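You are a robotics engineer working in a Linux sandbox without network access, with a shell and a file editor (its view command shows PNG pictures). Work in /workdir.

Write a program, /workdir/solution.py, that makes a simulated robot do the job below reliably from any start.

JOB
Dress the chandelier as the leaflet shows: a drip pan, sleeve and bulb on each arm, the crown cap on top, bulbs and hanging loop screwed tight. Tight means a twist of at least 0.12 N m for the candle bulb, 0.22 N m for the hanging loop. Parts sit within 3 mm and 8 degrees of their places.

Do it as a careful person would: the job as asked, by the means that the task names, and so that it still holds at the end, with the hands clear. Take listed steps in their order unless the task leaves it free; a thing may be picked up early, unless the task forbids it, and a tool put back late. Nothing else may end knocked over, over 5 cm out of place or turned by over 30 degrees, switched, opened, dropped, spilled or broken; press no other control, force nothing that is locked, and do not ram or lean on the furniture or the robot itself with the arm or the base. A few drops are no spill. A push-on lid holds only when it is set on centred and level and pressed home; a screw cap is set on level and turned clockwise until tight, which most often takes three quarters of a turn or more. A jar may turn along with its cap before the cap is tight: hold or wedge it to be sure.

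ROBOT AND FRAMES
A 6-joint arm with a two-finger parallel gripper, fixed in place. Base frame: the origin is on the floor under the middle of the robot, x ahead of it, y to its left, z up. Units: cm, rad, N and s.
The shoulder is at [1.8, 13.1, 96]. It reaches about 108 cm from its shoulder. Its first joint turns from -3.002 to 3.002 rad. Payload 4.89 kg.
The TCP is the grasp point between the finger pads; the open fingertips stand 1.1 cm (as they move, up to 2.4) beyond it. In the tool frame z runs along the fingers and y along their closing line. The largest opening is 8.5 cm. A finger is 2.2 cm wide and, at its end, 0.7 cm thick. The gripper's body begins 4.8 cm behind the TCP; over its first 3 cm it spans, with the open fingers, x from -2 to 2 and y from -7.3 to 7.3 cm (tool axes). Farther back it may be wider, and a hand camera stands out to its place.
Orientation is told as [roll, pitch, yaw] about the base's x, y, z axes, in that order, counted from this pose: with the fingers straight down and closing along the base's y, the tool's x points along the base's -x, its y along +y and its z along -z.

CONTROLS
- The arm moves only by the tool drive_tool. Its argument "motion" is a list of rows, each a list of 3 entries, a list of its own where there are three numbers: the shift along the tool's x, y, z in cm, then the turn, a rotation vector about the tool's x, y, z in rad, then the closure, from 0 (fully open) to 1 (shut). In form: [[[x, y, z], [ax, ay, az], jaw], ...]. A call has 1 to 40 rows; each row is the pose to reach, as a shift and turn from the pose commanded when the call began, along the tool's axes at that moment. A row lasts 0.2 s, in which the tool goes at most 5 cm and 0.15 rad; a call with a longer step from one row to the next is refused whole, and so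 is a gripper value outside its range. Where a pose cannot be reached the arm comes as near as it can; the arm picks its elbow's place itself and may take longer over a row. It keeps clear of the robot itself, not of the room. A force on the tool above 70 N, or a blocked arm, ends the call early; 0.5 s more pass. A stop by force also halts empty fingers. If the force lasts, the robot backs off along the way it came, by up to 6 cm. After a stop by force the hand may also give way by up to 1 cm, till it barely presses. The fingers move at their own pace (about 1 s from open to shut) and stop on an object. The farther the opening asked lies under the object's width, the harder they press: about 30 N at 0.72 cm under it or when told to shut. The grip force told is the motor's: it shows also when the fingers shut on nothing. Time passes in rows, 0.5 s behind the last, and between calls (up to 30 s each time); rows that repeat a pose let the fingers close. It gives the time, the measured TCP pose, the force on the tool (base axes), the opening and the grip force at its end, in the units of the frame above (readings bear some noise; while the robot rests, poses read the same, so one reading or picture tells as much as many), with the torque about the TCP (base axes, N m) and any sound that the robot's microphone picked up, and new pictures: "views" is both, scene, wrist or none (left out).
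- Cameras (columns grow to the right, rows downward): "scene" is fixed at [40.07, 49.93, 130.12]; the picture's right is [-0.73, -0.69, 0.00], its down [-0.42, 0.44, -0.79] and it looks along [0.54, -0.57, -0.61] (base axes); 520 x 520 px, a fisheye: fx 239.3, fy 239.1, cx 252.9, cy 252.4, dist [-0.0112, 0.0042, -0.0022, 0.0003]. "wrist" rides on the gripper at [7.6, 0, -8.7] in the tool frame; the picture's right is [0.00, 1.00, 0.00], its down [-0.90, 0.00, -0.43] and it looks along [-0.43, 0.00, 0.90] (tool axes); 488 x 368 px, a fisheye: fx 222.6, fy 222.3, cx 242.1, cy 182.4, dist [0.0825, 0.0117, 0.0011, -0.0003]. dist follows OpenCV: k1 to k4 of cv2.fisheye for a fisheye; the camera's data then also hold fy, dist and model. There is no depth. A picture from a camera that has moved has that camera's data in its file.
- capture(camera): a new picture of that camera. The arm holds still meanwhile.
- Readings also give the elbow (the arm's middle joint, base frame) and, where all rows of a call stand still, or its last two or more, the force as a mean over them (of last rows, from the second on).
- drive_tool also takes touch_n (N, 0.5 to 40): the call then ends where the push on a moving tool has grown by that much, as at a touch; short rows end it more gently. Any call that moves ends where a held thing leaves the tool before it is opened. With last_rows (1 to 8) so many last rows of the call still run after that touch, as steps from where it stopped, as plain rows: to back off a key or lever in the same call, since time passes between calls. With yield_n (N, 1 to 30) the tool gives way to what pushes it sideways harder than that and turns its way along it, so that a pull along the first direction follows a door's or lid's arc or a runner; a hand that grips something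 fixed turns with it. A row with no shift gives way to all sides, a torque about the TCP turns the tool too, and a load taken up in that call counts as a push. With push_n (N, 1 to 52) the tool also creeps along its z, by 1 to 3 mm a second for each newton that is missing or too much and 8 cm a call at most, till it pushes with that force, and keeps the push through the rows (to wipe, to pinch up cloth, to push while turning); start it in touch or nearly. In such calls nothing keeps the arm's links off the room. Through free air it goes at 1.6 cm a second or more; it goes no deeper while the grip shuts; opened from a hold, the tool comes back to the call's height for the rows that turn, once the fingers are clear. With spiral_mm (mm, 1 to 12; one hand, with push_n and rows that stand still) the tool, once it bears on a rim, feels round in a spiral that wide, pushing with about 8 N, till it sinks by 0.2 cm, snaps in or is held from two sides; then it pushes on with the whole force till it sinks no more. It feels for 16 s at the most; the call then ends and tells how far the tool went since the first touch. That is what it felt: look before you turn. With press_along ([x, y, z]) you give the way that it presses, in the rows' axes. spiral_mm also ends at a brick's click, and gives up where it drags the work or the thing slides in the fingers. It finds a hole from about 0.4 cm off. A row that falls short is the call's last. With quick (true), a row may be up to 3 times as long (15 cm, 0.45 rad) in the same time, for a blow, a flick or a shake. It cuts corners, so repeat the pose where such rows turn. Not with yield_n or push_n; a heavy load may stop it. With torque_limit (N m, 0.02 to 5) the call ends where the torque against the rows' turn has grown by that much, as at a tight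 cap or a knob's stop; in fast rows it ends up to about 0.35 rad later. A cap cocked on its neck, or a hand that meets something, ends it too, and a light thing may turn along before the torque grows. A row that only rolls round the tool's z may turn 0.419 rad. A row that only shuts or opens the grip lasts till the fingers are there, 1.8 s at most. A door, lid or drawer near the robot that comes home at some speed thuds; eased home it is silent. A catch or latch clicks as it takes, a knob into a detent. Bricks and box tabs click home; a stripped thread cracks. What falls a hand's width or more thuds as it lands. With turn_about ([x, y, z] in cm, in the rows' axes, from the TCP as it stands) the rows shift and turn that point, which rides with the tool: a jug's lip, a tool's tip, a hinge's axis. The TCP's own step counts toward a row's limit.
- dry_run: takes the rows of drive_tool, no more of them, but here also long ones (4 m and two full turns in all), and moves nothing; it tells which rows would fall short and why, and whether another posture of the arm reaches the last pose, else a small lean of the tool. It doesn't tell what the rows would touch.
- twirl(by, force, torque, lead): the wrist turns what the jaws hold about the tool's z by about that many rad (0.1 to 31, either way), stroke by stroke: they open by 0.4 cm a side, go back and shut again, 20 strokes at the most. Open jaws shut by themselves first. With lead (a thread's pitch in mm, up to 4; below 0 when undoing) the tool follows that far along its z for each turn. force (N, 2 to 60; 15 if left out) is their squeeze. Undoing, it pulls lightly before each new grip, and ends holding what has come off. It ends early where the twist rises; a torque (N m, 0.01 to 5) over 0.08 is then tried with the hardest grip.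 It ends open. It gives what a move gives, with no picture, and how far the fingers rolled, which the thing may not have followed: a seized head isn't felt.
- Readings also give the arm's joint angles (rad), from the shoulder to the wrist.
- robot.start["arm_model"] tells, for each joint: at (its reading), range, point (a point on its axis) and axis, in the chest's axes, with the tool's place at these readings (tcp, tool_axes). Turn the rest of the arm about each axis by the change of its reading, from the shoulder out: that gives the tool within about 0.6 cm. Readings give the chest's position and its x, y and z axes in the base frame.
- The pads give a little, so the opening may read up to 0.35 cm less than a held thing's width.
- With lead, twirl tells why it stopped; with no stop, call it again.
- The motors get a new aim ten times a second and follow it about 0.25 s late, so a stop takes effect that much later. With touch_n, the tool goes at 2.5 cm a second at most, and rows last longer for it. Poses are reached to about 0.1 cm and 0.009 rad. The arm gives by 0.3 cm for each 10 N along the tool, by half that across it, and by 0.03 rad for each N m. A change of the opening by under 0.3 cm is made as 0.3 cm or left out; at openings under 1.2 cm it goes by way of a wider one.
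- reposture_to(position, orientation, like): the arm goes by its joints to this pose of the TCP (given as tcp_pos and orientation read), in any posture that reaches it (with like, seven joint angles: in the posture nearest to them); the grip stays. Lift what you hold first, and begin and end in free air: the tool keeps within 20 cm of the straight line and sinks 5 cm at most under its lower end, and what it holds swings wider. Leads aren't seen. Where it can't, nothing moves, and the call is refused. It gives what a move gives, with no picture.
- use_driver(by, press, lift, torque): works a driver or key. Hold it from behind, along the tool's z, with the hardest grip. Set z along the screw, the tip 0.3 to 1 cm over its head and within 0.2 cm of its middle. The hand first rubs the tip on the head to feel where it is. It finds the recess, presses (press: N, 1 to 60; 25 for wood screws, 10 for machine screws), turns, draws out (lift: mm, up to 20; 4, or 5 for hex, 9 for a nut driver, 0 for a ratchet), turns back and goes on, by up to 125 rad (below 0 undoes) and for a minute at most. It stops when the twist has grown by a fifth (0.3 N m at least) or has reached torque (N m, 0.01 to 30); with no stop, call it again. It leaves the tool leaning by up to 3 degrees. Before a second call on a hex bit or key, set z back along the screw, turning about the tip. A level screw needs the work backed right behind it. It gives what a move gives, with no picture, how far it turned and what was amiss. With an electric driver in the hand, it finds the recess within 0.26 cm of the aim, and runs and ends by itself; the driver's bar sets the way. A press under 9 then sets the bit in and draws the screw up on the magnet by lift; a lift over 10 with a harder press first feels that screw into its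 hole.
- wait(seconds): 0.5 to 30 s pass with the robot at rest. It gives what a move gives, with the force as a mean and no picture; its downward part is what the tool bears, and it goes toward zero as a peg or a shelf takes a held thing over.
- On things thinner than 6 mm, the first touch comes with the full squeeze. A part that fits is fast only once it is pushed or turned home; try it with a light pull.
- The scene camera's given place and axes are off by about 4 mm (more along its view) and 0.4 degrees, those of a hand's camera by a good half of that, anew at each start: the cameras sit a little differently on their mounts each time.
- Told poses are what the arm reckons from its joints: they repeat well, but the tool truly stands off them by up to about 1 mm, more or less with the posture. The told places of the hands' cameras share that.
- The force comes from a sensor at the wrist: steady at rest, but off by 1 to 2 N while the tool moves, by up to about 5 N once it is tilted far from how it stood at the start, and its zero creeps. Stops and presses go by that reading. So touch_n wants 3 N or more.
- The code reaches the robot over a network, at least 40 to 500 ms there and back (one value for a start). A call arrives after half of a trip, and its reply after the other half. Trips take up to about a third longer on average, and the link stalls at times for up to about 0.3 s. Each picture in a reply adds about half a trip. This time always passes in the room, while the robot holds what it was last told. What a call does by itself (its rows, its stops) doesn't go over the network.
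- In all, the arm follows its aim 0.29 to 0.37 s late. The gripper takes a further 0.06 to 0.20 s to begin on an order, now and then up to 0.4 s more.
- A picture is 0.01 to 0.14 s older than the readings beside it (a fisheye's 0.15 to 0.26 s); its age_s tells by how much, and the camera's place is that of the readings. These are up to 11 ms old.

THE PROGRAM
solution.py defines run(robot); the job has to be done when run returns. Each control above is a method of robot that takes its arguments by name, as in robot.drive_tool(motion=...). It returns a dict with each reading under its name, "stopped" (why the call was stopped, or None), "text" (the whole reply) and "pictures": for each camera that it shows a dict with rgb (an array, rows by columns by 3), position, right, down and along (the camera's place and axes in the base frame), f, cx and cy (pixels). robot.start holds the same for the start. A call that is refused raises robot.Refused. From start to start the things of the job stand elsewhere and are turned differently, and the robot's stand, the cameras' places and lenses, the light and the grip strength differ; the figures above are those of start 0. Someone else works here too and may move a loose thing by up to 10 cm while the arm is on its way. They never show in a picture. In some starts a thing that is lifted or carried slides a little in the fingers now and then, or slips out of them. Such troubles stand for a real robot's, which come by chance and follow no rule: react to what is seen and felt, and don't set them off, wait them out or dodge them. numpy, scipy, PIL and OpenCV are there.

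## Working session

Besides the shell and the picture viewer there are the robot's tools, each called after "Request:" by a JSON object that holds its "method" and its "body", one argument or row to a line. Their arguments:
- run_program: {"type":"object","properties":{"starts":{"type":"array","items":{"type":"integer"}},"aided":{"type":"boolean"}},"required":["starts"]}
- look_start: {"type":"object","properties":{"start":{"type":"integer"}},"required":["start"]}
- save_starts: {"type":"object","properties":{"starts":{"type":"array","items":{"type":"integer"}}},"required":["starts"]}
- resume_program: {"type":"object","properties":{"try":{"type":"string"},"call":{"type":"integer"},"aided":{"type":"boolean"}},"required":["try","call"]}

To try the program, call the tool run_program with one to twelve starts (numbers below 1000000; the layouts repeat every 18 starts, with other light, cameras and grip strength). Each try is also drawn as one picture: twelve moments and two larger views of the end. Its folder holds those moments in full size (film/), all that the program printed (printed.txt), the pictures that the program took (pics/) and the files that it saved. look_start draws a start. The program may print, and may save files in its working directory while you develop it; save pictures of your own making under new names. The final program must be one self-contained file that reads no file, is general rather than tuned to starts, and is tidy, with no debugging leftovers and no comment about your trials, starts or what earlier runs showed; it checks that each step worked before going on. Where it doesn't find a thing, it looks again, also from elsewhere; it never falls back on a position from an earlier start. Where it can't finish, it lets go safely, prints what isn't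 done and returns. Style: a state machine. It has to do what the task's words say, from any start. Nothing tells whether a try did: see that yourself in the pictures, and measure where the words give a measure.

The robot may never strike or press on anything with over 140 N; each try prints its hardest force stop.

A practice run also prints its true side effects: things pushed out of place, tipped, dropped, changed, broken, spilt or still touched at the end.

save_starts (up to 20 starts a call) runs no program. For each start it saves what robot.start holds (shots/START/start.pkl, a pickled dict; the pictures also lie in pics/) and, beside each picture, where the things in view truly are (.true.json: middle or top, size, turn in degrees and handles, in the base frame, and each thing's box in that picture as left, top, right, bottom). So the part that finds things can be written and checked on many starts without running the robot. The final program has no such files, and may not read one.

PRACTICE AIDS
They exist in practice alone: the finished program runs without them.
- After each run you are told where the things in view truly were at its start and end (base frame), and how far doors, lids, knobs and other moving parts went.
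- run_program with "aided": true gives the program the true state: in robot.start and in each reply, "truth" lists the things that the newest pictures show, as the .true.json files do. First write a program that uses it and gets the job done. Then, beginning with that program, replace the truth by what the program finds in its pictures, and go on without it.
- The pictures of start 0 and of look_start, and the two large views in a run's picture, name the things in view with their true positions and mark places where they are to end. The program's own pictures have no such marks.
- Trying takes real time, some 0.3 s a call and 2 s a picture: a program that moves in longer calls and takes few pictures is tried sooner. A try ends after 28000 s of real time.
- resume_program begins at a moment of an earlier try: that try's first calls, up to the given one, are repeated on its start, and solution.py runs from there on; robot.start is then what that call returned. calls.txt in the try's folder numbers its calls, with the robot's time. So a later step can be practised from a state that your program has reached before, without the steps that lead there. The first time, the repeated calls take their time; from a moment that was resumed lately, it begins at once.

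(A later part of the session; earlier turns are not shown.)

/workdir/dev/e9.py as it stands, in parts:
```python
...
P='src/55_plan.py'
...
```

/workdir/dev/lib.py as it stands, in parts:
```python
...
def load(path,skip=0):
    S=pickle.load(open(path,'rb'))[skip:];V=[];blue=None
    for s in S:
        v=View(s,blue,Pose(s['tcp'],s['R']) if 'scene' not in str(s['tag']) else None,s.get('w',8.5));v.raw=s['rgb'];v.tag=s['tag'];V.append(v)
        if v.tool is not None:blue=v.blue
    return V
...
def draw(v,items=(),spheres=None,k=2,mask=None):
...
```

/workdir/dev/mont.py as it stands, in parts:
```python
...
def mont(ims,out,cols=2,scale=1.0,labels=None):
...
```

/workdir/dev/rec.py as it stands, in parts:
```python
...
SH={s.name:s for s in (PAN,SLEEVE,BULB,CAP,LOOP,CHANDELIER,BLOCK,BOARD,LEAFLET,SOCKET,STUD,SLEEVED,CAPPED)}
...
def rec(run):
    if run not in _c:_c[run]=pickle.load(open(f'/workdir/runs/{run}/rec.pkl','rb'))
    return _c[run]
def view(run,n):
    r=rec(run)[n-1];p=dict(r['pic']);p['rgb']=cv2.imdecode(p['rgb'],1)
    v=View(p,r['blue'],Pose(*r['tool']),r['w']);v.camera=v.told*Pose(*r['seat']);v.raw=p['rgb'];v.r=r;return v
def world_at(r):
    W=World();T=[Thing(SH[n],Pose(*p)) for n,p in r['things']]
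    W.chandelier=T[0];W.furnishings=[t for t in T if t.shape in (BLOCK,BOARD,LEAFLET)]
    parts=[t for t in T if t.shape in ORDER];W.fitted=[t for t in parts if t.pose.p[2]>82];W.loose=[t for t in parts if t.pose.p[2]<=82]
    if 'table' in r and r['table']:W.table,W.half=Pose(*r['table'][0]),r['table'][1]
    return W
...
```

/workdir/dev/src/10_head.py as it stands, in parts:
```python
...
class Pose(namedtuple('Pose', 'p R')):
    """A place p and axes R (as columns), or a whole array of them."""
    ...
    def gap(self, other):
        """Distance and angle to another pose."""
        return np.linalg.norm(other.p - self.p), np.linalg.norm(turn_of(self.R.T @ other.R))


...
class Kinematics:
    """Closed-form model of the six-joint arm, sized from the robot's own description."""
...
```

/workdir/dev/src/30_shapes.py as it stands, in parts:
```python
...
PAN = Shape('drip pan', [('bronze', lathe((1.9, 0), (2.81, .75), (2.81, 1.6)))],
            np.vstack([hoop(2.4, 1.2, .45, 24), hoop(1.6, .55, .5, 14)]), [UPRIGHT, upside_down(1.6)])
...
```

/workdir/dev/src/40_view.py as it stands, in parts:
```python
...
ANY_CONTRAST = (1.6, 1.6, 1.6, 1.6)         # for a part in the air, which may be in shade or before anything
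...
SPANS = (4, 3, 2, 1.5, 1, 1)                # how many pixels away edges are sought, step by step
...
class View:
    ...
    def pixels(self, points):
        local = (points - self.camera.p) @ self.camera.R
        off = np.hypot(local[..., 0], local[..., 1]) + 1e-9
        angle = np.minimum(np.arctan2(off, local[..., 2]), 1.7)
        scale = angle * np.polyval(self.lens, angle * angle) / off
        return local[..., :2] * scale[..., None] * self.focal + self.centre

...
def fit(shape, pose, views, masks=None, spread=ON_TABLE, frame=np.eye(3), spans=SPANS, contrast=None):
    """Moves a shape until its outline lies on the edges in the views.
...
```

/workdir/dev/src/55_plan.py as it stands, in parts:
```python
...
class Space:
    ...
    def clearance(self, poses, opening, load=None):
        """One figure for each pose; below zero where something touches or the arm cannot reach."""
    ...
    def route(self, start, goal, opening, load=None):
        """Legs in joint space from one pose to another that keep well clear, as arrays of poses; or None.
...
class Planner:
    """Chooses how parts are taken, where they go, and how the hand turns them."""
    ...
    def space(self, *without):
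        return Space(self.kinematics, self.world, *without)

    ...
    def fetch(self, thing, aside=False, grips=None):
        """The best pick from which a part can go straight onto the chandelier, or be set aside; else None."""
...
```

Request:
{"method": "run_program", "body": {
  "starts": [84,87,78,86,72,77,79,89],
  "aided": true
}}

```text
start 84: the program ran to its end; ended at 2808 s after 840 calls; force stops 0; side effects: none; picture: runs/030_start84/film.png
truly, at the start (base frame, cm): drip pan middle [65.7, -57.1, 74.8], turned -95.0 degrees; candle sleeve middle [81.8, -54.6, 78.7], turned -72.0 degrees; drip pan middle [92.8, -35.7, 74.8], turned 94.0 degrees; candle sleeve middle [81.3, -26.0, 77.5], turned 166.0 degrees; drip pan middle [92.7, -58.1, 74.8], turned 125.0 degrees; candle sleeve middle [96.6, -27.8, 77.5], turned -137.0 degrees; drip pan middle [47.2, -44.1, 74.8], turned 8.0 degrees; candle sleeve middle [74.4, -31.5, 77.5], turned -169.0 degrees; crown cap middle [56.5, -35.8, 74.7], turned -68.0 degrees; candle bulb middle [23.5, -50.4, 75.7], turned -88.0 degrees; candle bulb middle [70.3, -43.5, 75.7], turned 76.0 degrees; candle bulb middle [39.5, -33.6, 75.7], turned -7.0 degrees; candle bulb middle [49.5, -63.3, 75.7], turned 153.0 degrees; hanging loop middle [25.0, -40.5, 75.0], turned 20.0 degrees
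truly, at the end (base frame, cm): drip pan middle [50.2, -36.6, 83.6], turned 175.0 degrees; candle sleeve middle [69.8, -56.5, 86.7], turned 134.0 degrees; drip pan middle [50.1, -56.4, 83.6], turned 93.0 degrees; candle sleeve middle [50.1, -56.5, 86.7], turned 3.0 degrees; drip pan middle [69.9, -56.4, 83.6], turned 121.0 degrees; candle sleeve middle [70.0, -36.6, 86.7], turned 34.0 degrees; drip pan middle [69.9, -36.6, 83.6], turned 14.0 degrees; candle sleeve middle [50.1, -36.7, 86.7], turned 5.0 degrees; crown cap middle [60.1, -46.5, 98.0], turned 102.0 degrees; candle bulb middle [69.9, -56.4, 93.7], turned -173.0 degrees; candle bulb middle [50.1, -36.6, 93.7], turned -104.0 degrees; candle bulb middle [50.1, -56.4, 93.7], turned 86.0 degrees; candle bulb middle [69.9, -36.6, 93.7], turned -129.0 degrees; hanging loop middle [60.0, -46.5, 101.7], turned 46.0 degrees
choose: no drip pan is within reach

start 87: the program ran to its end; ended at 2774 s after 816 calls; force stops 0; side effects: none; picture: runs/030_start87/film.png
truly, at the start (base frame, cm): drip pan middle [39.2, 2.4, 74.8], turned -153.0 degrees; candle sleeve middle [42.1, -21.7, 77.5], turned -25.0 degrees; drip pan middle [52.1, -4.9, 74.8], turned -134.0 degrees; candle sleeve middle [60.6, -9.1, 77.5], turned 151.0 degrees; drip pan middle [40.3, -9.3, 74.8], turned 155.0 degrees; candle sleeve middle [49.9, -32.5, 77.5], turned -26.0 degrees; drip pan middle [59.6, -63.5, 74.8], turned 67.0 degrees; candle sleeve middle [61.0, -30.1, 78.7], turned 163.0 degrees; crown cap middle [50.4, -64.7, 74.7], turned 150.0 degrees; candle bulb middle [67.4, -50.4, 75.7], turned -132.0 degrees; candle bulb middle [74.0, -50.2, 75.7], turned 148.0 degrees; candle bulb middle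 [43.7, -77.9, 75.7], turned -29.0 degrees; candle bulb middle [41.0, -57.7, 75.7], turned -87.0 degrees; hanging loop middle [48.2, -56.4, 75.0], turned -111.0 degrees
truly, at the end (base frame, cm): drip pan middle [46.5, -40.1, 83.6], turned 3.0 degrees; candle sleeve middle [46.6, -40.0, 86.7], turned 146.0 degrees; drip pan middle [66.4, -40.1, 83.6], turned -103.0 degrees; candle sleeve middle [66.4, -40.1, 86.7], turned -37.0 degrees; drip pan middle [66.4, -59.9, 83.6], turned -155.0 degrees; candle sleeve middle [46.6, -60.0, 86.7], turned 172.0 degrees; drip pan middle [46.6, -59.8, 83.6], turned 69.0 degrees; candle sleeve middle [66.4, -59.8, 86.7], turned -179.0 degrees; crown cap middle [56.5, -50.0, 98.0], turned -35.0 degrees; candle bulb middle [66.4, -40.1, 93.7], turned -82.0 degrees; candle bulb middle [46.6, -59.9, 93.7], turned 138.0 degrees; candle bulb middle [46.6, -40.1, 93.7], turned -58.0 degrees; candle bulb middle [66.4, -59.9, 93.7], turned -140.0 degrees; hanging loop middle [56.5, -50.0, 101.7], turned 61.0 degrees
grip: stopped in row 8: the held thing left the tool; the commanded pose is now the measured one
grip: stopped in row 6: the held thing left the tool; the commanded pose is now the measured one

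start 78: the program ran to its end; ended at 2653 s after 730 calls; force stops 0; side effects: none; picture: runs/030_start78/film.png
truly, at the start (base frame, cm): drip pan middle [85.2, -21.0, 74.8], turned 108.0 degrees; candle sleeve middle [75.0, -37.1, 77.5], turned -13.0 degrees; drip pan middle [97.9, -24.0, 74.8], turned 130.0 degrees; candle sleeve middle [81.7, -29.3, 77.5], turned 49.0 degrees; drip pan middle [57.0, -39.5, 74.8], turned -92.0 degrees; candle sleeve middle [86.2, -32.5, 77.5], turned 37.0 degrees; drip pan middle [39.2, -70.4, 74.8], turned 20.0 degrees; candle sleeve middle [80.3, -8.9, 77.5], turned -105.0 degrees; crown cap middle [59.5, -58.4, 74.7], turned -132.0 degrees; candle bulb middle [35.0, -60.4, 75.7], turned -158.0 degrees; candle bulb middle [45.0, -75.9, 75.7], turned -167.0 degrees; candle bulb middle [44.2, -41.2, 75.7], turned 128.0 degrees; candle bulb middle [51.7, -83.1, 75.7], turned -122.0 degrees; hanging loop middle [69.6, -62.5, 75.0], turned -91.0 degrees
truly, at the end (base frame, cm): drip pan middle [50.7, -50.5, 83.6], turned 113.0 degrees; candle sleeve middle [64.7, -64.6, 86.7], turned -10.0 degrees; drip pan middle [64.7, -64.6, 83.6], turned 129.0 degrees; candle sleeve middle [78.7, -50.5, 86.7], turned -107.0 degrees; drip pan middle [64.7, -36.6, 83.6], turned -90.0 degrees; candle sleeve middle [50.7, -50.6, 86.7], turned -129.0 degrees; candle sleeve middle [64.8, -36.6, 86.7], turned 62.0 degrees; crown cap middle [64.6, -50.6, 98.0], turned 37.0 degrees; candle bulb middle [50.7, -50.6, 93.7], turned -105.0 degrees; candle bulb middle [64.7, -64.6, 93.7], turned 178.0 degrees; candle bulb middle [78.7, -50.6, 93.7], turned 123.0 degrees; candle bulb middle [64.7, -36.6, 93.7], turned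 52.0 degrees; hanging loop middle [64.7, -50.6, 101.7], turned 76.0 degrees
carry: stopped in row 15: the held thing left the tool; the commanded pose is now the measured one

start 86: the program ran to its end; ended at 3216 s after 872 calls; force stops 0; side effects: none; picture: runs/030_start86/film.png
truly, at the start (base frame, cm): drip pan middle [76.5, 14.6, 74.8], turned -111.0 degrees; candle sleeve middle [78.1, 3.0, 78.7], turned -136.0 degrees; drip pan middle [90.6, 20.7, 74.8], turned 123.0 degrees; candle sleeve middle [96.0, -6.0, 77.5], turned -53.0 degrees; drip pan middle [85.0, -5.9, 74.8], turned 176.0 degrees; candle sleeve middle [92.4, -19.0, 78.3], turned -27.0 degrees; drip pan middle [68.4, -57.4, 74.8], turned -167.0 degrees; candle sleeve middle [83.0, -12.1, 77.5], turned 7.0 degrees; crown cap middle [70.0, -31.1, 74.7], turned -44.0 degrees; candle bulb middle [84.2, -36.1, 75.7], turned 79.0 degrees; candle bulb middle [94.2, -34.5, 75.7], turned -43.0 degrees; candle bulb middle [76.5, -26.1, 75.7], turned 138.0 degrees; candle bulb middle [77.7, -15.6, 75.7], turned 130.0 degrees; hanging loop middle [85.9, -54.8, 75.0], turned 78.0 degrees
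truly, at the end (base frame, cm): drip pan middle [76.6, -10.1, 83.6], turned -100.0 degrees; candle sleeve middle [96.4, -29.9, 86.7], turned 6.0 degrees; drip pan middle [76.6, -29.9, 83.6], turned 123.0 degrees; candle sleeve middle [76.6, -29.9, 86.7], turned 116.0 degrees; candle sleeve middle [76.7, -10.1, 86.7], turned 132.0 degrees; drip pan middle [96.4, -10.0, 83.6], turned -159.0 degrees; candle sleeve middle [96.5, -10.0, 86.7], turned 57.0 degrees; crown cap middle [86.5, -20.0, 98.0], turned 156.0 degrees; candle bulb middle [96.4, -29.9, 93.7], turned 169.0 degrees; candle bulb middle [96.4, -10.1, 93.7], turned 88.0 degrees; candle bulb middle [76.6, -10.1, 93.7], turned -86.0 degrees; candle bulb middle [76.6, -29.9, 93.7], turned 156.0 degrees; hanging loop middle [86.5, -20.0, 101.7], turned 104.0 degrees
carry: there is no way with the drip pan
carry: there is no way with the drip pan

start 72: the program ran to its end; ended at 2669 s after 744 calls; force stops 0; side effects: none; picture: runs/030_start72/film.png
truly, at the start (base frame, cm): drip pan middle [74.1, 38.4, 74.8], turned 22.0 degrees; candle sleeve middle [65.7, 52.6, 77.5], turned 155.0 degrees; drip pan middle [61.1, 44.3, 74.8], turned 63.0 degrees; candle sleeve middle [64.7, 33.7, 77.5], turned 41.0 degrees; drip pan middle [72.0, 17.9, 74.8], turned -120.0 degrees; candle sleeve middle [59.8, 7.2, 77.5], turned 122.0 degrees; drip pan middle [50.2, 2.8, 74.8], turned -33.0 degrees; candle sleeve middle [79.3, 46.2, 77.5], turned 66.0 degrees; crown cap middle [57.9, -41.5, 74.7], turned -30.0 degrees; candle bulb middle [82.3, -11.0, 75.7], turned 140.0 degrees; candle bulb middle [51.7, -18.1, 75.7], turned 154.0 degrees; candle bulb middle [77.1, -8.8, 75.7],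 turned 31.0 degrees; candle bulb middle [87.5, 2.5, 75.7], turned 97.0 degrees; hanging loop middle [73.5, -39.2, 75.0], turned -5.0 degrees
truly, at the end (base frame, cm): drip pan middle [81.4, 14.9, 83.6], turned 38.0 degrees; candle sleeve middle [61.6, 14.9, 86.7], turned -33.0 degrees; drip pan middle [61.6, -4.9, 83.6], turned 61.0 degrees; candle sleeve middle [81.4, -4.9, 86.7], turned -148.0 degrees; drip pan middle [61.6, 14.9, 83.6], turned -115.0 degrees; candle sleeve middle [61.5, -4.8, 86.7], turned -67.0 degrees; drip pan middle [81.5, -4.9, 83.6], turned -32.0 degrees; candle sleeve middle [81.4, 14.9, 86.7], turned -123.0 degrees; crown cap middle [71.5, 5.1, 98.0], turned 145.0 degrees; candle bulb middle [81.4, -4.9, 93.7], turned -92.0 degrees; candle bulb middle [61.6, -4.9, 93.7], turned -85.0 degrees; candle bulb middle [61.6, 14.9, 93.7], turned -93.0 degrees; candle bulb middle [81.4, 14.9, 93.7], turned -98.0 degrees; hanging loop middle [71.5, 5.0, 101.7], turned 90.0 degrees

start 77: the program ran to its end; ended at 2936 s after 791 calls; force stops 0; side effects: none; picture: runs/030_start77/film.png
truly, at the start (base frame, cm): drip pan middle [34.1, 14.7, 74.8], turned 159.0 degrees; candle sleeve middle [70.5, 14.4, 77.5], turned -76.0 degrees; drip pan middle [45.6, 28.1, 74.8], turned -52.0 degrees; candle sleeve middle [73.6, 6.8, 75.1], turned -59.0 degrees; drip pan middle [48.6, -3.0, 74.8], turned 100.0 degrees; candle sleeve middle [60.1, -12.6, 77.5], turned -51.0 degrees; drip pan middle [61.2, -21.4, 74.8], turned 49.0 degrees; candle sleeve middle [63.7, 6.9, 77.5], turned 139.0 degrees; crown cap middle [82.3, 5.0, 74.7], turned 45.0 degrees; candle bulb middle [77.3, -8.7, 75.7], turned 111.0 degrees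; candle bulb middle [96.9, -24.3, 75.7], turned -38.0 degrees; candle bulb middle [95.0, -36.3, 75.7], turned 154.0 degrees; candle bulb middle [61.2, 3.7, 75.7], turned 101.0 degrees; hanging loop middle [81.5, -28.6, 75.0], turned -15.0 degrees
truly, at the end (base frame, cm): drip pan middle [68.2, 11.5, 83.6], turned 157.0 degrees; candle sleeve middle [54.3, -2.5, 86.7], turned 126.0 degrees; drip pan middle [68.2, -16.4, 83.6], turned -16.0 degrees; candle sleeve middle [68.3, -16.5, 86.7], turned 58.0 degrees; drip pan middle [82.3, -2.5, 83.6], turned 103.0 degrees; candle sleeve middle [68.1, 11.6, 86.7], turned 142.0 degrees; drip pan middle [54.3, -2.5, 83.6], turned 62.0 degrees; candle sleeve middle [82.2, -2.4, 86.7], turned -24.0 degrees; crown cap middle [68.3, -2.5, 98.0], turned -144.0 degrees; candle bulb middle [68.2, 11.5, 93.7], turned 63.0 degrees; candle bulb middle [54.2, -2.5, 93.7], turned -108.0 degrees; candle bulb middle [68.2, -16.5, 93.7], turned -95.0 degrees; candle bulb middle [82.2, -2.5, 93.7], turned 101.0 degrees; hanging loop middle [68.2, -2.5, 101.7], turned 64.0 degrees
grip: stopped in row 13: the held thing left the tool; the commanded pose is now the measured one
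carry: stopped in row 14: the held thing left the tool; the commanded pose is now the measured one

start 79: the program ran to its end; ended at 2525 s after 745 calls; force stops 0; side effects: none; picture: runs/030_start79/film.png
truly, at the start (base frame, cm): drip pan middle [85.1, -2.3, 74.8], turned -46.0 degrees; candle sleeve middle [74.1, -11.2, 77.5], turned 57.0 degrees; drip pan middle [67.4, -25.8, 74.8], turned 57.0 degrees; candle sleeve middle [46.2, -34.3, 77.5], turned -63.0 degrees; drip pan middle [91.4, -25.4, 74.8], turned 118.0 degrees; candle sleeve middle [60.8, -54.5, 77.5], turned -146.0 degrees; drip pan middle [68.3, -72.5, 74.8], turned 129.0 degrees; candle sleeve middle [75.7, -56.2, 77.5], turned 65.0 degrees; crown cap middle [71.6, -60.1, 74.7], turned -45.0 degrees; candle bulb middle [32.5, -67.0, 75.7], turned 176.0 degrees; candle bulb middle [26.1, -63.0, 75.7], turned -168.0 degrees; candle bulb middle [75.0, -48.3, 75.7], turned 9.0 degrees; candle bulb middle [82.2, -49.8, 75.7], turned 12.0 degrees; hanging loop middle [45.9, -81.5, 75.0], turned -162.0 degrees
truly, at the end (base frame, cm): drip pan middle [64.7, -57.5, 83.6], turned -49.0 degrees; candle sleeve middle [78.6, -43.5, 86.7], turned -127.0 degrees; drip pan middle [50.7, -43.4, 83.6], turned -136.0 degrees; candle sleeve middle [64.6, -57.5, 86.7], turned 105.0 degrees; drip pan middle [64.7, -29.5, 83.6], turned 129.0 degrees; candle sleeve middle [64.7, -29.6, 86.7], turned 34.0 degrees; drip pan middle [78.7, -43.5, 83.6], turned 127.0 degrees; candle sleeve middle [50.7, -43.5, 86.7], turned -133.0 degrees; crown cap middle [64.8, -43.5, 98.0], turned 126.0 degrees; candle bulb middle [50.7, -43.5, 93.7], turned -81.0 degrees; candle bulb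 middle [78.7, -43.5, 93.7], turned 137.0 degrees; candle bulb middle [64.7, -29.5, 93.7], turned -53.0 degrees; candle bulb middle [64.7, -57.5, 93.7], turned 1.0 degrees; hanging loop middle [64.7, -43.5, 101.7], turned 155.0 degrees

start 89: the program ran to its end; ended at 2936 s after 837 calls; force stops 1, the hardest at 82 N; side effects: none; picture: runs/030_start89/film.png
truly, at the start (base frame, cm): drip pan middle [70.2, -19.3, 74.8], turned 149.0 degrees; candle sleeve middle [48.8, -16.6, 77.5], turned -32.0 degrees; drip pan middle [80.7, -25.9, 74.8], turned -13.0 degrees; candle sleeve middle [36.1, -29.7, 77.5], turned 79.0 degrees; drip pan middle [58.7, -35.4, 74.8], turned -109.0 degrees; candle sleeve middle [48.6, -55.1, 77.5], turned -94.0 degrees; drip pan middle [13.9, -52.3, 74.8], turned 142.0 degrees; candle sleeve middle [65.2, -5.1, 77.5], turned 154.0 degrees; crown cap middle [31.7, -66.5, 74.7], turned -9.0 degrees; candle bulb middle [23.0, -76.7, 75.7], turned -61.0 degrees; candle bulb middle [39.5, -30.8, 75.7], turned -62.0 degrees; candle bulb middle [28.1, -37.7, 75.7], turned -118.0 degrees; candle bulb middle [47.2, -61.7, 75.7], turned 143.0 degrees; hanging loop middle [10.6, -60.3, 75.0], turned 105.0 degrees
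truly, at the end (base frame, cm): drip pan middle [36.5, -43.5, 83.6], turned 143.0 degrees; candle sleeve middle [36.6, -43.5, 86.7], turned 166.0 degrees; drip pan middle [50.6, -29.5, 83.6], turned -8.0 degrees; candle sleeve middle [50.5, -29.5, 86.7], turned -116.0 degrees; drip pan middle [64.6, -43.5, 83.6], turned -104.0 degrees; candle sleeve middle [64.6, -43.5, 86.7], turned 0.0 degrees; drip pan middle [50.5, -57.6, 83.6], turned 142.0 degrees; candle sleeve middle [50.5, -57.6, 86.7], turned 147.0 degrees; crown cap middle [50.6, -43.5, 98.0], turned 162.0 degrees; candle bulb middle [50.6, -29.5, 93.7], turned 109.0 degrees; candle bulb middle [50.5, -57.5, 93.7], turned -166.0 degrees; candle bulb middle [64.5, -43.5, 93.7], turned -91.0 degrees; candle bulb middle [36.5, -43.5, 93.7], turned 179.0 degrees; hanging loop middle [50.5, -43.5, 101.7], turned 50.0 degrees
approach: the fingers touched something on the way to the candle bulb
approach: the fingers touched something on the way to the candle bulb
grip: stopped in row 11: the held thing left the tool; the commanded pose is now the measured one
approach: stopped in row 33: the force on the tool passed its limit at 82 N (the readings are from after the stop); the commanded pose is now the measured one
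```

```bash
cd /workdir/dev; cat mis.py; grep -n -E "MISHAP|SOUND|LEANT" ../runs/030_start89/log.txt | cut -c1-200; grep -n -B14 -A10 "82 N" ../runs/030_start89/log.txt | cut -c1-260 | head -60
```

```text
import sys,re
# usage: mis.py run before [which]  -> lines before each mishap
run=sys.argv[1];n=int(sys.argv[2]);which=eval(sys.argv[3]) if len(sys.argv)>3 else None
L=open(f'/workdir/runs/{run}/log.txt').read().split('\n')
def short(l):
    l=re.sub(r' +',' ',l).replace('[ ','[').replace(' ]',']').replace('candle ','').replace('drip ','').replace('hanging ','').replace('crown ','')
    l=re.sub(r' T \[[^]]*\]','',l);return l[:170]
k=0
for i,l in enumerate(L):
    if l.startswith('!!'):
        if which is None or k in which:print(f'--- {run} mishap {k} line {i}');print('\n'.join(short(x) for x in L[max(0,i-n):i+1]))
        k+=1
37:!! MISHAP approach Mishap('the fingers touched something on the way to the candle bulb')
71:!! MISHAP approach Mishap('the fingers touched something on the way to the candle bulb')
241:!! MISHAP grip Mishap('stopped in row 11: the held thing left the tool; the commanded pose is now the measured one')
328:!! MISHAP approach Mishap('stopped in row 33: the force on the tool passed its limit at 82 N (the readings are from after the stop); the commanded pose is now the measured one')
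314-== insert call 290 clock 923.8 candle sleeve fitted 5 
315-   #291 n4 touch_ [ 50.37 -58.97  95.72] e [ 0.03  0.01 -0.01] [-6  2  0] F [ 1.5  1.4 -0.3] T [-0.15  0.13  0.09] w 2.27 17.3 
316-   #292 n18 touch_ [ 50.31 -58.94  93.67] e [-0.03  0.04 -0.06] [-6  2  0] F [ 2.2  2.  -0.1] T [-0.26  0.22  0.14] w 2.27 17.2 
317-   #293 n18 touch_ [ 50.29 -58.97  88.75] e [-0.05  0.01  0.05] [ 6 -3  2] F [-0.4  5.3  0.8] T [-0.2   0.12  0.16] w 2.27 17.9 
318-   #294 n3 [ 50.29 -58.97  88.72] e [-0.05  0.01  0.02] [ 6 -3  0] F [ 1.9  1.8 -0.4] T [-0.22  0.15  0.11] w 4.12 0.0 
319-   #295 n12 touch_ [ 49.81 -62.19  92.52] e [ 0.01 -0.06 -0.02] [ 6 -3  0] F [ 2.   1.4 -0.5] T [-0.14  0.17  0.11] w 4.12 0.0 
320-== check call 295 clock 940.3 candle sleeve fitted 6 
321-   post pic91 candle sleeve match 0.84 seen 0.82 at [ 50.58 -57.58  86.6 ] moved [-0.03  0.02 -0.1 ] [-0.3 -0.1 -0. ] T[50.5, -57.6, 86.7] 147.0 180 d=[-0.08 -0.02  0.1 ]
322-== choose call 296 clock 940.3 candle sleeve fitted 6 
323-== approach call 296 clock 940.3 candle sleeve fitted 6 
324-   pick aside=False cost 0.2 h 6.0 w 2.5 pitch 10 open 4.3 at [ 48.88 -16.6   77.55]
325-   #297 n3 [ 49.81 -62.2   92.53] e [ 0.01 -0.07 -0.01] [ 6 -3  0] F [ 1.9  1.6 -0.7] T [-0.15  0.16  0.1 ] w 4.12 0.1 
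326-   #298 n39 [ 57.31 -52.36  92.07] e [ 0.04 -0.07  0.03] [ 2 -3 -1] F [ 2.1  0.9 -0.6] T [-0.13  0.23  0.13] w 4.45 0.1 
327-   #299 n39 [ 59.71 -43.18  90.93] e [ 0.84 -5.79  0.66] [  23 -142  369] F [ 5.5 -1.8 -2.5] T [-0.2   0.01  0.19] w 5.92 0.1 row 33: the force on the tool passed its limit at 
328:!! MISHAP approach Mishap('stopped in row 33: the force on the tool passed its limit at 82 N (the readings are from after the stop); the commanded pose is now the measured one')
329-== recover call 299 clock 958.5 candle sleeve fitted 6 
330-   #300 n17 touch_ [ 60.52 -45.16  97.7 ] e [-0.14 -0.19  0.07] [ 15  13 -27] F [ 1.8  0.8 -0.9] T [-0.12  0.25  0.05] w 4.35 0.1 
331-== survey call 300 clock 963.0 candle sleeve fitted 6 
332-   #301 n3 [ 60.52 -45.16  97.7 ] e [-0.14 -0.19  0.07] [ 15  13 -27] F [ 1.7  1.2 -0.9] T [-0.18  0.25  0.06] w 8.47 0.0 
333-   #302 n9 [ 61.74 -50.2  109.05] e [ 0.01 -0.02  0.05] [-1 -1  5] F [ 0.7  0.5 -0.6] T [-0.11  0.1   0.  ] w 8.47 0.1 
334-   #304 n9 [ 47.9  -62.16 108.97] e [-0.03  0.02 -0.03] [ 1  1 -6] F [ 0.8  0.6 -0.3] T [-0.12  0.12  0.01] w 8.47 0.1 
335-   #306 n9 [ 31.64 -70.49 108.99] e [-0.   -0.01 -0.01] [ 2 -2  7] F [1.4 0.6 0.3] T [-0.12  0.21  0.02] w 8.47 0.0 
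336-   #308 n9 [ 13.81 -74.55 109.03] e [-0.02  0.04  0.03] [-1 -2 -5] F [1.1 0.6 0.2] T [-0.11  0.15  0.02] w 8.47 0.0 
337-   #310 n9 [ -4.4  -74.33 109.02] e [ 0.05 -0.06  0.02] [-4  1  3] F [1.4 0.6 0.1] T [-0.1   0.21  0.02] w 8.47 0.0 
338-   #312 n40 [  7.83 -50.99 109.03] e [ 0.06 -0.02  0.03] [-3  5 -3] F [0.5 0.9 0.1] T [-0.17  0.06  0.02] w 8.47 0.0 
```

```bash
cd /workdir/dev; grep -n -B9 "fingers touched something" ../runs/030_start89/log.txt | cut -c1-280; cat rec.py
```

```text
28-== approach call 40 clock 109.6 candle bulb fitted 0 
29-   pick aside=True cost 5.1 h 0.3 w 1.3 pitch 90 open 2.0 at [ 47.3  -61.87  75.73]
30-   #41 n3 [ 51.15 -56.55 109.47] e [-0.04 -0.01  0.07] [ 0  0 -5] F [-0.7  0.1  0.5] T [-0.01 -0.08  0.01] w 2.0 0.1 
31-   #42 n36 [ 51.28 -61.42 100.36] e [ 0.01 -0.02  0.04] [ 1 -3  1] F [-0.2  0.3  0.7] T [-0.05 -0.02  0.01] w 2.0 0.1 
32-   #43 n36 [ 50.59 -65.21  90.52] e [ 0.03 -0.05 -0.06] [-3 -5 -3] F [0.1 0.4 0.7] T [-0.05  0.02  0.02] w 2.0 0.2 
33-   #44 n2 [ 50.61 -65.25  90.33] e [ 0.08 -0.    0.03] [2 0 0] F [-0.1  0.4  0.6] T [-0.06 -0.01  0.  ] w 2.0 0.1 
34-   #45 n6 [ 50.61 -65.27  83.32] e [ 0.08 -0.02  0.02] [2 0 0] F [0.  0.  0.1] T [0. 0. 0.] w 2.0 0.1 
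35-   near pic19 candle bulb match 0.75 seen 0.53 at [ 47.16 -61.79  75.73] moved [-0.15  0.06 -0.  ] [-0.  -0.  -0.3] T[47.2, -61.7, 75.7] 143.0 90 d=[ 0.04  0.09 -0.03]
36-   #47 n17 touch_ [ 50.38 -65.22  78.47] e [-0.02 -0.01  0.67] [-7 -3  4] F [ 0.7 -0.7  1.9] T [-0.03  0.05  0.03] w 2.0 0.2 row 16: the force on the tool changed by as much a
37:!! MISHAP approach Mishap('the fingers touched something on the way to the candle bulb')
--
62-== choose call 81 clock 243.8 candle bulb fitted 0 
63-   cpu 12
64-== approach call 81 clock 243.8 candle bulb fitted 0 
65-   pick aside=True cost 7.1 h 0.3 w 1.3 pitch 90 open 2.0 at [ 47.3  -61.86  75.73]
66-   #82 n3 [ -4.38 -74.35 109.16] e [ 0.07 -0.08  0.16] [2 2 4] F [ 0.4  0.7 -0.1] T [-0.11  0.06  0.  ] w 1.95 0.1 
67-   #83 n39 [ 36.86 -73.08  89.99] e [-0.08 -0.21 -0.05] [ 1  2 -2] F [-0.4 -0.1  0.1] T [-0.02 -0.06  0.  ] w 1.95 0.0 
68-   #84 n15 [ 50.48 -65.49  83.21] e [-0.1  -0.2  -0.11] [ 0 -1  0] F [0.3 0.  0. ] T [-0.02  0.03  0.01] w 1.95 0.1 
69-   near pic34 candle bulb match 0.77 seen 0.56 at [ 47.14 -61.76  75.73] moved [-0.18  0.06 -0.  ] [-0.  -0.  -0.5] T[47.2, -61.7, 75.7] 143.0 90 d=[ 0.06  0.06 -0.03]
70-   #86 n17 touch_ [ 50.44 -65.27  78.44] e [ 0.04 -0.05  0.62] [-4  7 -1] F [ 0.1 -0.3  0.9] T [-0.01 -0.02  0.02] w 1.95 0.0 row 17: the force on the tool changed by as much a
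71:!! MISHAP approach Mishap('the fingers touched something on the way to the candle bulb')
from lib import *
SH={s.name:s for s in (PAN,SLEEVE,BULB,CAP,LOOP,CHANDELIER,BLOCK,BOARD,LEAFLET,SOCKET,STUD,SLEEVED,CAPPED)}
_c={}
def rec(run):
    if run not in _c:_c[run]=pickle.load(open(f'/workdir/runs/{run}/rec.pkl','rb'))
    return _c[run]
def view(run,n):
    r=rec(run)[n-1];p=dict(r['pic']);p['rgb']=cv2.imdecode(p['rgb'],1)
    v=View(p,r['blue'],Pose(*r['tool']),r['w']);v.camera=v.told*Pose(*r['seat']);v.raw=p['rgb'];v.r=r;return v
def world_at(r):
    W=World();T=[Thing(SH[n],Pose(*p)) for n,p in r['things']]
    W.chandelier=T[0];W.furnishings=[t for t in T if t.shape in (BLOCK,BOARD,LEAFLET)]
    parts=[t for t in T if t.shape in ORDER];W.fitted=[t for t in parts if t.pose.p[2]>82];W.loose=[t for t in parts if t.pose.p[2]<=82]
    if 'table' in r and r['table']:W.table,W.half=Pose(*r['table'][0]),r['table'][1]
    return W
def shown(run,n,k=1.4,things=False):
    v=view(run,n);it=[(SH[s],Pose(*b),(0,0,255)) for s,a,b in v.r['fits']][:2]
    if things:it+=[(SH[s],Pose(*p),(0,255,0)) for s,p in v.r['things']]
    return draw(v,it,k=k)
if __name__=='__main__':
    L=eval(sys.argv[1]);k=float(sys.argv[2]) if len(sys.argv)>2 else 1.
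    mont([shown(r,n,k) for r,n in L],'m.png',2 if k>1.1 else 3,1,[f'{r[4:]} {n}' for r,n in L])
```

```bash
cd /workdir/dev; ls ../runs/030_start89/ ; sed -n 296,301p ../runs/030_start89/calls.txt | cut -c1-300; cat > k1.py <<'EOF'
from rec import *
run='030_start89';r=rec(run)[90];W=world_at(r);K=Kinematics(pickle.load(open('/workdir/shots/17/start.pkl','rb')));P=Planner(K,W)
for t in W.fitted:print(t.shape.name,t.pose.p)
print(W.chandelier.pose.p,r['w'])
t=min(W.loose,key=lambda t:np.linalg.norm(t.middle-(48.88,-16.6,77.55)))
p=P.fetch(t);S=P.space();start=Pose(*r['tool']);print(start.p,p.empty[-1].p,p.opening)
for k in range(3):
    legs=S.route(start,p.empty[-1],4.12)
    for l in legs:
        c=S.clearance(l,4.12);print(len(l.p),l.p[0],l.p[-1],c.min())
        if k==0:
            for i in range(0,len(c),4):print('  ',l.p[i].round(1),l.R[i][:,2].round(2),c[i].round(2))
EOF
python3 k1.py
```

```text
calls.txt
film
film.png
log.txt
pics
printed.txt
rec.pkl
solution.py
296 940.5 s capture
297 942.5 s drive_tool
298 951.3 s drive_tool
299 958.5 s drive_tool
300 963.0 s drive_tool
301 965.2 s drive_tool
drip pan [ 64.628 -43.632  82.803]
drip pan [ 50.644 -29.617  82.803]
drip pan [ 36.628 -43.602  82.803]
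drip pan [ 50.613 -57.617  82.803]
candle sleeve [ 64.628 -43.632  83.153]
candle sleeve [ 50.613 -57.617  83.153]
[ 50.628 -43.617  74.003] 4.12
[ 49.81 -62.19  92.52] [ 49.88  -16.602  86.196] 4.3
256 [ 49.81 -62.19  92.52] [ 49.88  -16.602  86.196] -9.0
   [ 49.8 -62.2  92.5] [ 0.11  0.64 -0.76] -9.0
   [ 50.3 -61.8  92.5] [ 0.1   0.63 -0.77] 1.83
   [ 50.8 -61.5  92.5] [ 0.09  0.62 -0.78] 1.42
   [ 51.3 -61.1  92.5] [ 0.08  0.62 -0.78] 1.03
   [ 51.7 -60.7  92.5] [ 0.07  0.61 -0.79] 0.67
   [ 52.2 -60.2  92.5] [ 0.06  0.61 -0.79] 0.36
   [ 52.6 -59.8  92.5] [ 0.05  0.6  -0.8 ] 0.42
   [ 53.1 -59.3  92.5] [ 0.04  0.59 -0.8 ] 0.46
   [ 53.5 -58.9  92.5] [ 0.03  0.59 -0.81] 0.56
   [ 53.9 -58.4  92.5] [ 0.02  0.58 -0.82] 0.88
   [ 54.3 -57.8  92.4] [ 0.01  0.57 -0.82] 1.46
   [ 54.7 -57.3  92.4] [ 0.    0.56 -0.83] 2.0
   [ 55.  -56.8  92.4] [-0.01  0.56 -0.83] 2.0
   [ 55.4 -56.2  92.3] [-0.02  0.55 -0.84] 2.0
   [ 55.7 -55.6  92.3] [-0.02  0.54 -0.84] 2.0
   [ 56.1 -55.   92.3] [-0.03  0.53 -0.85] 2.0
   [ 56.4 -54.4  92.2] [-0.04  0.52 -0.85] 2.0
   [ 56.7 -53.8  92.2] [-0.05  0.51 -0.86] 2.0
   [ 57.  -53.2  92.1] [-0.06  0.51 -0.86] 2.0
   [ 57.2 -52.5  92.1] [-0.06  0.5  -0.87] 2.0
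   [ 57.5 -51.8  92. ] [-0.07  0.49 -0.87] 2.0
   [ 57.7 -51.2  91.9] [-0.08  0.48 -0.87] 2.0
   [ 57.9 -50.5  91.9] [-0.09  0.47 -0.88] 2.0
   [ 58.2 -49.8  91.8] [-0.09  0.46 -0.88] 2.0
   [ 58.3 -49.1  91.7] [-0.1   0.45 -0.89] 2.0
   [ 58.5 -48.3  91.7] [-0.1   0.44 -0.89] 1.93
   [ 58.7 -47.6  91.6] [-0.11  0.43 -0.9 ] 1.89
   [ 58.8 -46.8  91.5] [-0.12  0.42 -0.9 ] 2.0
   [ 58.9 -46.1  91.4] [-0.12  0.41 -0.9 ] 2.0
   [ 59.  -45.3  91.3] [-0.13  0.4  -0.91] 1.33
   [ 59.1 -44.5  91.2] [-0.13  0.39 -0.91] 0.49
   [ 59.1 -43.8  91.1] [-0.14  0.38 -0.92] -0.19
   [ 59.2 -43.   91. ] [-0.14  0.37 -0.92] -0.48
   [ 59.2 -42.2  90.9] [-0.15  0.36 -0.92] -0.76
   [ 59.2 -41.4  90.8] [-0.15  0.34 -0.93] -1.41
   [ 59.2 -40.5  90.7] [-0.16  0.33 -0.93] -1.35
   [ 59.1 -39.7  90.6] [-0.16  0.32 -0.93] -1.21
   [ 59.1 -38.9  90.5] [-0.16  0.31 -0.94] -1.05
   [ 59.  -38.1  90.4] [-0.17  0.3  -0.94] -0.02
   [ 58.9 -37.2  90.3] [-0.17  0.29 -0.94] 1.21
   [ 58.8 -36.4  90.1] [-0.17  0.28 -0.95] 1.84
   [ 58.6 -35.6  90. ] [-0.18  0.27 -0.95] 1.71
   [ 58.5 -34.7  89.9] [-0.18  0.25 -0.95] 1.94
   [ 58.3 -33.9  89.7] [-0.18  0.24 -0.95] 2.0
   [ 58.1 -33.   89.6] [-0.18  0.23 -0.96] 2.0
   [ 57.8 -32.2  89.4] [-0.18  0.22 -0.96] 2.0
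   [ 57.6 -31.3  89.3] [-0.19  0.21 -0.96] 2.0
   [ 57.3 -30.5  89.2] [-0.19  0.2  -0.96] 2.0
   [ 57.1 -29.6  89. ] [-0.19  0.18 -0.96] 1.69
   [ 56.7 -28.7  88.8] [-0.19  0.17 -0.97] 1.81
   [ 56.4 -27.9  88.7] [-0.19  0.16 -0.97] 2.0
   [ 56.1 -27.1  88.5] [-0.19  0.15 -0.97] 2.0
   [ 55.7 -26.2  88.4] [-0.19  0.14 -0.97] 2.0
   [ 55.3 -25.4  88.2] [-0.19  0.13 -0.97] 2.0
   [ 54.9 -24.5  88. ] [-0.19  0.11 -0.98] 2.0
   [ 54.5 -23.7  87.8] [-0.19  0.1  -0.98] 2.0
   [ 54.  -22.9  87.7] [-0.19  0.09 -0.98] 2.0
   [ 53.6 -22.   87.5] [-0.19  0.08 -0.98] 2.0
   [ 53.1 -21.2  87.3] [-0.19  0.07 -0.98] 2.0
   [ 52.6 -20.4  87.1] [-0.18  0.05 -0.98] 2.0
   [ 52.  -19.6  86.9] [-0.18  0.04 -0.98] 2.0
   [ 51.5 -18.8  86.7] [-0.18  0.03 -0.98] 2.0
   [ 50.9 -18.   86.5] [-0.18  0.02 -0.98] 2.0
   [ 50.3 -17.2  86.3] [-0.18  0.01 -0.98] 2.0
256 [ 49.81 -62.19  92.52] [ 49.88  -16.602  86.196] -9.0
256 [ 49.81 -62.19  92.52] [ 49.88  -16.602  86.196] -9.0
```

```bash
cd /workdir/dev; python3 rec.py "[('030_start89',91),('030_start89',92),('030_start89',19)]" 1.0
```

```text
(no output)
```

View /workdir/dev/m.png

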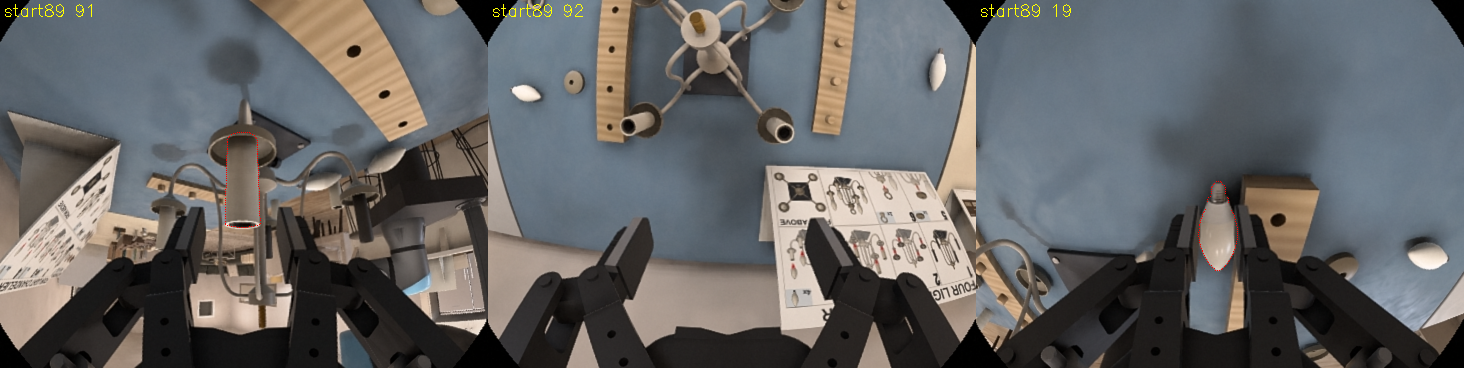

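```bash
cd /workdir/dev; grep -n -A12 "^== approach" ../runs/030_start89/log.txt | sed -n 27,42p | cut -c1-220; python3 mis.py 030_start86 16; python3 mis.py 030_start84 12
```

```text
76-   #89 n11 [ 50.42 -65.25  97.39] e [-0.07  0.03  0.01] [0 0 0] F [0.7 0.  0.1] T [-0.03  0.09 -0.01] w 8.53 0.1 
--
98:== approach call 120 clock 368.9 candle bulb fitted 0 
99-   pick aside=True cost 8.4 h 0.3 w 1.3 pitch -100 open 2.0 at [ 47.33 -61.86  75.73]
100-   #121 n3 [ -4.49 -74.33 108.93] e [-0.04 -0.06 -0.07] [-5 -2 -1] F [0.4 0.9 0.2] T [-0.15  0.06 -0.01] w 1.95 0.0 
101-   #122 n39 [ 48.58 -67.36  84.91] e [0.02 0.16 0.08] [ 1 -2  4] F [ 0.5 -0.2  0.1] T [-0.01  0.07 -0.01] w 1.95 0.0 
102-   #123 n4 [ 52.25 -64.99  83.02] e [0.03 0.12 0.06] [ 4 -1 -2] F [ 0.9 -0.1  0.1] T [-0.03  0.11 -0.01] w 1.95 0.0 
103-   near pic49 candle bulb match 0.87 seen 1.00 at [ 47.3  -61.79  75.73] moved [-0.02  0.04  0.  ] [ 0.   0.  -0.2] T[47.2, -61.7, 75.7] 143.0 90 d=[-0.1   0.09 -0.03]
104-   #125 n18 touch_ [ 50.72 -64.98  77.12] e [-0.02  0.05 -0.02] [ 4 -1  2] F [1.1 0.2 0.5] T [-0.05  0.14  0.02] w 1.95 0.0 
105-== grip call 125 clock 413.3 candle bulb fitted 0 
106-   near pic50 candle bulb match 0.76 seen 0.92 at [ 47.32 -61.74  75.73] moved [0.04 0.08 0.  ] [0.  0.  0.4] T[47.2, -61.7, 75.7] 143.0 90 d=[-0.12  0.04 -0.03]
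107-   #127 n3 [ 50.72 -64.99  77.14] e [-0.02  0.04 -0.  ] [-4 -5  2] F [1.2 0.3 0.4] T [-0.07  0.16  0.02] w 1.12 17.1 
108-   #128 n14 touch_ [ 50.72 -65.04  83.2 ] e [-0.02 -0.01 -0.04] [-4 -5  2] F [ 0.8  0.  -0.9] T [-0.04  0.14 -0.01] w 1.12 17.1 
109-== carry call 128 clock 419.6 candle bulb fitted 0 
110-   #129 n16 [ 46.27 -58.43 105.3 ] e [0.08 0.02 0.1 ] [6 4 0] F [ 0.6 -0.2 -0.5] T [-0.02  0.09 -0.01] w 1.12 16.6 
--
--- 030_start86 mishap 0 line 216
 #154 n3 [96.15 -9.41 91.31] e [0.03 -0.03 -0.1] [3 -1 -5] F [0.4 0. -0.9] w 7.2 0.1 
 #155 n23 [88.14 -8.59 98.37] e [-0.05 -0.01 0.06] [0 0 0] F [1.1 -0.1 -0.6] w 7.2 0.0 
 #156 n21 [84.4 -3.39 83.14] e [-0.08 0.01 0.08] [2 4 2] F [1. -0.6 0.3] w 7.2 0.1 
 near pic35 pan match 0.95 seen 1.00 at [84.9 -5.96 74.8] moved [-0.03 0.04 0.] [0. 0. 0.] T[85.0, -5.9, 74.8] 176.0 0 d=[0.1 0.06 -0.]
 #158 n21 touch_ [84.93 -5.71 76.47] e [0.07 0. -0.02] [-1 -3 3] F [1. 0. 0.3] w 7.2 0.0 
== grip call 158 clock 584.9 pan fitted 3 
 near pic36 pan match 0.88 seen 1.00 at [84.9 -5.95 74.8] moved [-0.01 0. -0.] [-0. -0. 0.] T[85.0, -5.9, 74.8] 176.0 0 d=[0.1 0.05 0.]
 #160 n3 [84.93 -5.71 76.48] e [0.07 0. -0.01] [-1 -3 3] F [1. -0.2 0.5] w 5.43 18.3 
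 #161 n17 touch_ [84.69 -4.51 83.97] e [0.04 0.01 -0.01] [-1 -3 3] F [1.2 -0.1 -1.1] w 5.43 18.7 
== carry call 161 clock 592.5 pan fitted 3 
 #162 n11 [84.65 -4.49 98.02] e [-0.04 0.02 0.05] [0 0 0] F [1.4 -0.4 -0.7] w 5.43 18.5 
 #163 n23 [87.29 -24.2 108.98] e [-0.16 -0.03 0.02] [3 -3 -3] F [1.3 -0.4 -0.2] w 5.41 18.5 
 #164 n17 [94.97 -26.53 94.95] e [-0.15 -0.08 -0.01] [3 -3 -3] F [0.7 -0.2 -0.3] w 5.41 19.1 
== align call 164 clock 606.2 pan fitted 3 
 hand pic37 pan match 0.90 seen 0.72 at [94.89 -26.56 92.77] moved [-0.11 0.06 -0.49] [-9.2 -3.7 -0.] T[95.1, -26.7, 93.3] -174.0 0 d=[0.21 -0.14 0.53]
== carry call 165 clock 606.2 pan fitted 3 
!! MISHAP carry Mishap('there is no way with the pan')
--- 030_start86 mishap 1 line 247
 #174 n3 [85.44 19.2 82.16] e [-0. -0.06 -0.02] [0 -2 3] F [0.9 -0.7 -0.9] w 7.44 0.1 
 #175 n39 [87.06 18.36 81.8] e [0.01 0.01 0.04] [-1 -1 0] F [-0.3 -0.2 -0.4] w 7.49 0.0 
 #176 n6 [86.72 18.25 81.93] e [0.02 0.04 0.03] [1 -5 0] F [0.3 0. -0.9] w 7.44 0.0 
 near pic39 pan match 0.95 seen 1.00 at [85.57 18.39 74.75] moved [0.06 -0.02 0.] [-0. -0. -0.] T[85.6, 18.4, 74.8] 175.0 0 d=[0.03 0.01 0.05]
 #178 n17 touch_ [85.81 18.3 76.45] e [-0.02 -0.05 -0.04] [-7 1 1] F [0.1 -0.2 -0.1] w 7.44 0.0 
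== grip call 178 clock 654.0 pan fitted 3 
 near pic40 pan match 0.94 seen 1.00 at [85.58 18.38 74.75] moved [0.01 -0.01 -0.] [0. 0. 0.] T[85.6, 18.4, 74.8] 175.0 0 d=[0.02 0.02 0.05]
 #180 n3 [85.81 18.3 76.46] e [-0.02 -0.05 -0.03] [-7 1 1] F [-0.4 -0.4 0.5] w 5.56 18.2 
 #181 n14 touch_ [85.84 18.31 82.61] e [0.01 -0.04 0.02] [-3 7 0] F [-0.5 -0.1 -1.6] w 5.56 18.8 
== carry call 181 clock 661.6 pan fitted 3 
 #182 n39 [87.66 -23.17 116.] e [-0.19 -0.02 -0.04] [1 -3 -3] F [1. -0.4 -0.5] w 5.56 19.0 
 #183 n2 [87.29 -24.23 116.95] e [-0.16 -0.07 -0.04] [4 -1 -5] F [1.4 -0.1 -0.7] w 5.56 18.7 
 #184 n15 [94.97 -26.46 95.] e [-0.15 -0.03 0.01] [3 -8 3] F [0.9 0.2 0.1] w 5.56 18.3 
== align call 184 clock 676.3 pan fitted 3 
 hand pic41 pan match 0.89 seen 0.76 at [94.94 -26.55 92.7] moved [-0.09 0.01 -0.58] [-8.9 -3.1 -0.1] T[95.1, -26.7, 93.3] -64.0 0 d=[0.16 -0.15 0.6]
== carry call 185 clock 676.3 pan fitted 3 
!! MISHAP carry Mishap('there is no way with the pan')
--- 030_start84 mishap 0 line 181
== align call 138 clock 522.9 pan fitted 2 
 hand pic35 pan match 0.87 seen 0.75 at [53.74 -56.49 93.18] moved [0.04 -0.01 -0.1] [-0.6 0.5 0.] T[53.6, -56.5, 93.3] 94.0 0 d=[-0.14 -0.01 0.12]
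 #140 n4 [50.09 -56.45 93.37] e [0.06 -0.04 -0.01] [-1 3 1] F [-0.5 -0.2 -0.8] w 5.55 18.5 
== insert call 140 clock 524.9 pan fitted 2 
 #141 n3 touch_ [49.98 -56.44 92.77] e [-0.05 -0.03 -0.01] [0 3 1] F [-0.6 0.2 -0.5] w 5.55 18.6 
 #142 n18 touch_ [50.03 -56.37 90.79] e [-0. 0.04 0.01] [-1 -6 0] F [-0.9 0.3 -0.5] w 5.55 18.6 
 #143 n16 touch_ [50.04 -56.41 86.38] e [0.01 0. -0.02] [0 3 0] F [-0.9 -0.1 -0.8] w 5.55 18.0 
 #144 n3 [50.04 -56.41 86.38] e [0.01 0. -0.02] [0 3 0] F [-0.8 0. -0.5] w 7.2 0.1 
 #145 n13 touch_ [49.13 -56.5 91.32] e [0. -0.04 0.] [-1 3 0] F [-0.5 0. -0.9] w 7.2 0.0 
== check call 145 clock 539.5 pan fitted 3 
 post pic36 pan match 0.86 seen 0.83 at [50.24 -56.39 83.62] moved [0.05 0.06 0.03] [0.3 -0.1 0.] T[50.1, -56.4, 83.6] 93.0 0 d=[-0.14 -0.01 -0.02]
== choose call 146 clock 539.5 pan fitted 3 
!! MISHAP choose Mishap('no pan is within reach')
```

```bash
cd /workdir/dev; cat > k2.py <<'EOF'
from rec import *
ims=[]
for n in (37,41):
    v=view('030_start86',n);s,a,b=v.r['fits'][0]
    for pose in (a,b):
        im=draw(v,[(SH[s],Pose(*pose),(0,0,255))],k=3.);c=(v.pixels(Pose(*a).p)*3).astype(int)
        ims.append(im[max(c[1]-200,0):c[1]+200,c[0]-250:c[0]+250])
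    tool=v.tool;pose=Pose(*a)
    snug=fit(PAN,pose,[v],None,(.12,.1,.15,.02,.025,.02),tool.R,(8,6)+SPANS,ANY_CONTRAST);print(snug.match,snug.seen,snug.pose.gap(pose))
mont(ims,'m.png',2,1)
EOF
python3 k2.py; grep -n "hand pic" ../runs/030_start86/log.txt | grep pan | cut -c1-200
```

```text
0.6779920075594927 0.6948051948051948 (np.float64(0.1320621054530348), np.float64(0.008238276894236334))
0.67544593099689 0.7161290322580646 (np.float64(0.12370578160999161), np.float64(0.008387880887603887))
134:   hand pic25 drip pan match 0.92 seen 0.71 at [77.78 -6.86 93.18] moved [ 0.01  0.04 -0.08] [-0.6 -0.4 -0.1] T[77.8, -6.8, 93.3] -101.0 0 d=[0.02 0.06 0.12]
161:   hand pic29 drip pan match 0.89 seen 0.70 at [ 79.56 -28.2   93.14] moved [ 0.02 -0.   -0.07] [-0.3  0.  -0. ] T[79.6, -28.2, 93.2] 123.0 0 d=[ 0.04 -0.    0.06]
188:   hand pic33 drip pan match 0.76 seen 0.73 at [95.3  -6.89 93.  ] moved [-0.03  0.03 -0.18] [-1.  -0.5  0.1] T[95.3, -6.9, 93.2] -158.0 0 d=[-0.   -0.01  0.2 ]
215:   hand pic37 drip pan match 0.90 seen 0.72 at [ 94.89 -26.56  92.77] moved [-0.11  0.06 -0.49] [-9.2 -3.7 -0. ] T[95.1, -26.7, 93.3] -174.0 0 d=[ 0.21 -0.14  0.53]
246:   hand pic41 drip pan match 0.89 seen 0.76 at [ 94.94 -26.55  92.7 ] moved [-0.09  0.01 -0.58] [-8.9 -3.1 -0.1] T[95.1, -26.7, 93.3] -64.0 0 d=[ 0.16 -0.15  0.6 ]
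275:   hand pic45 drip pan match 0.72 seen 0.71 at [ 95.39 -26.62  93.31] moved [-0.07 -0.03 -0.04] [0.4 0.4 0. ] T[95.4, -26.6, 93.4] -84.0 1 d=[0.01 0.02 0.09]
```

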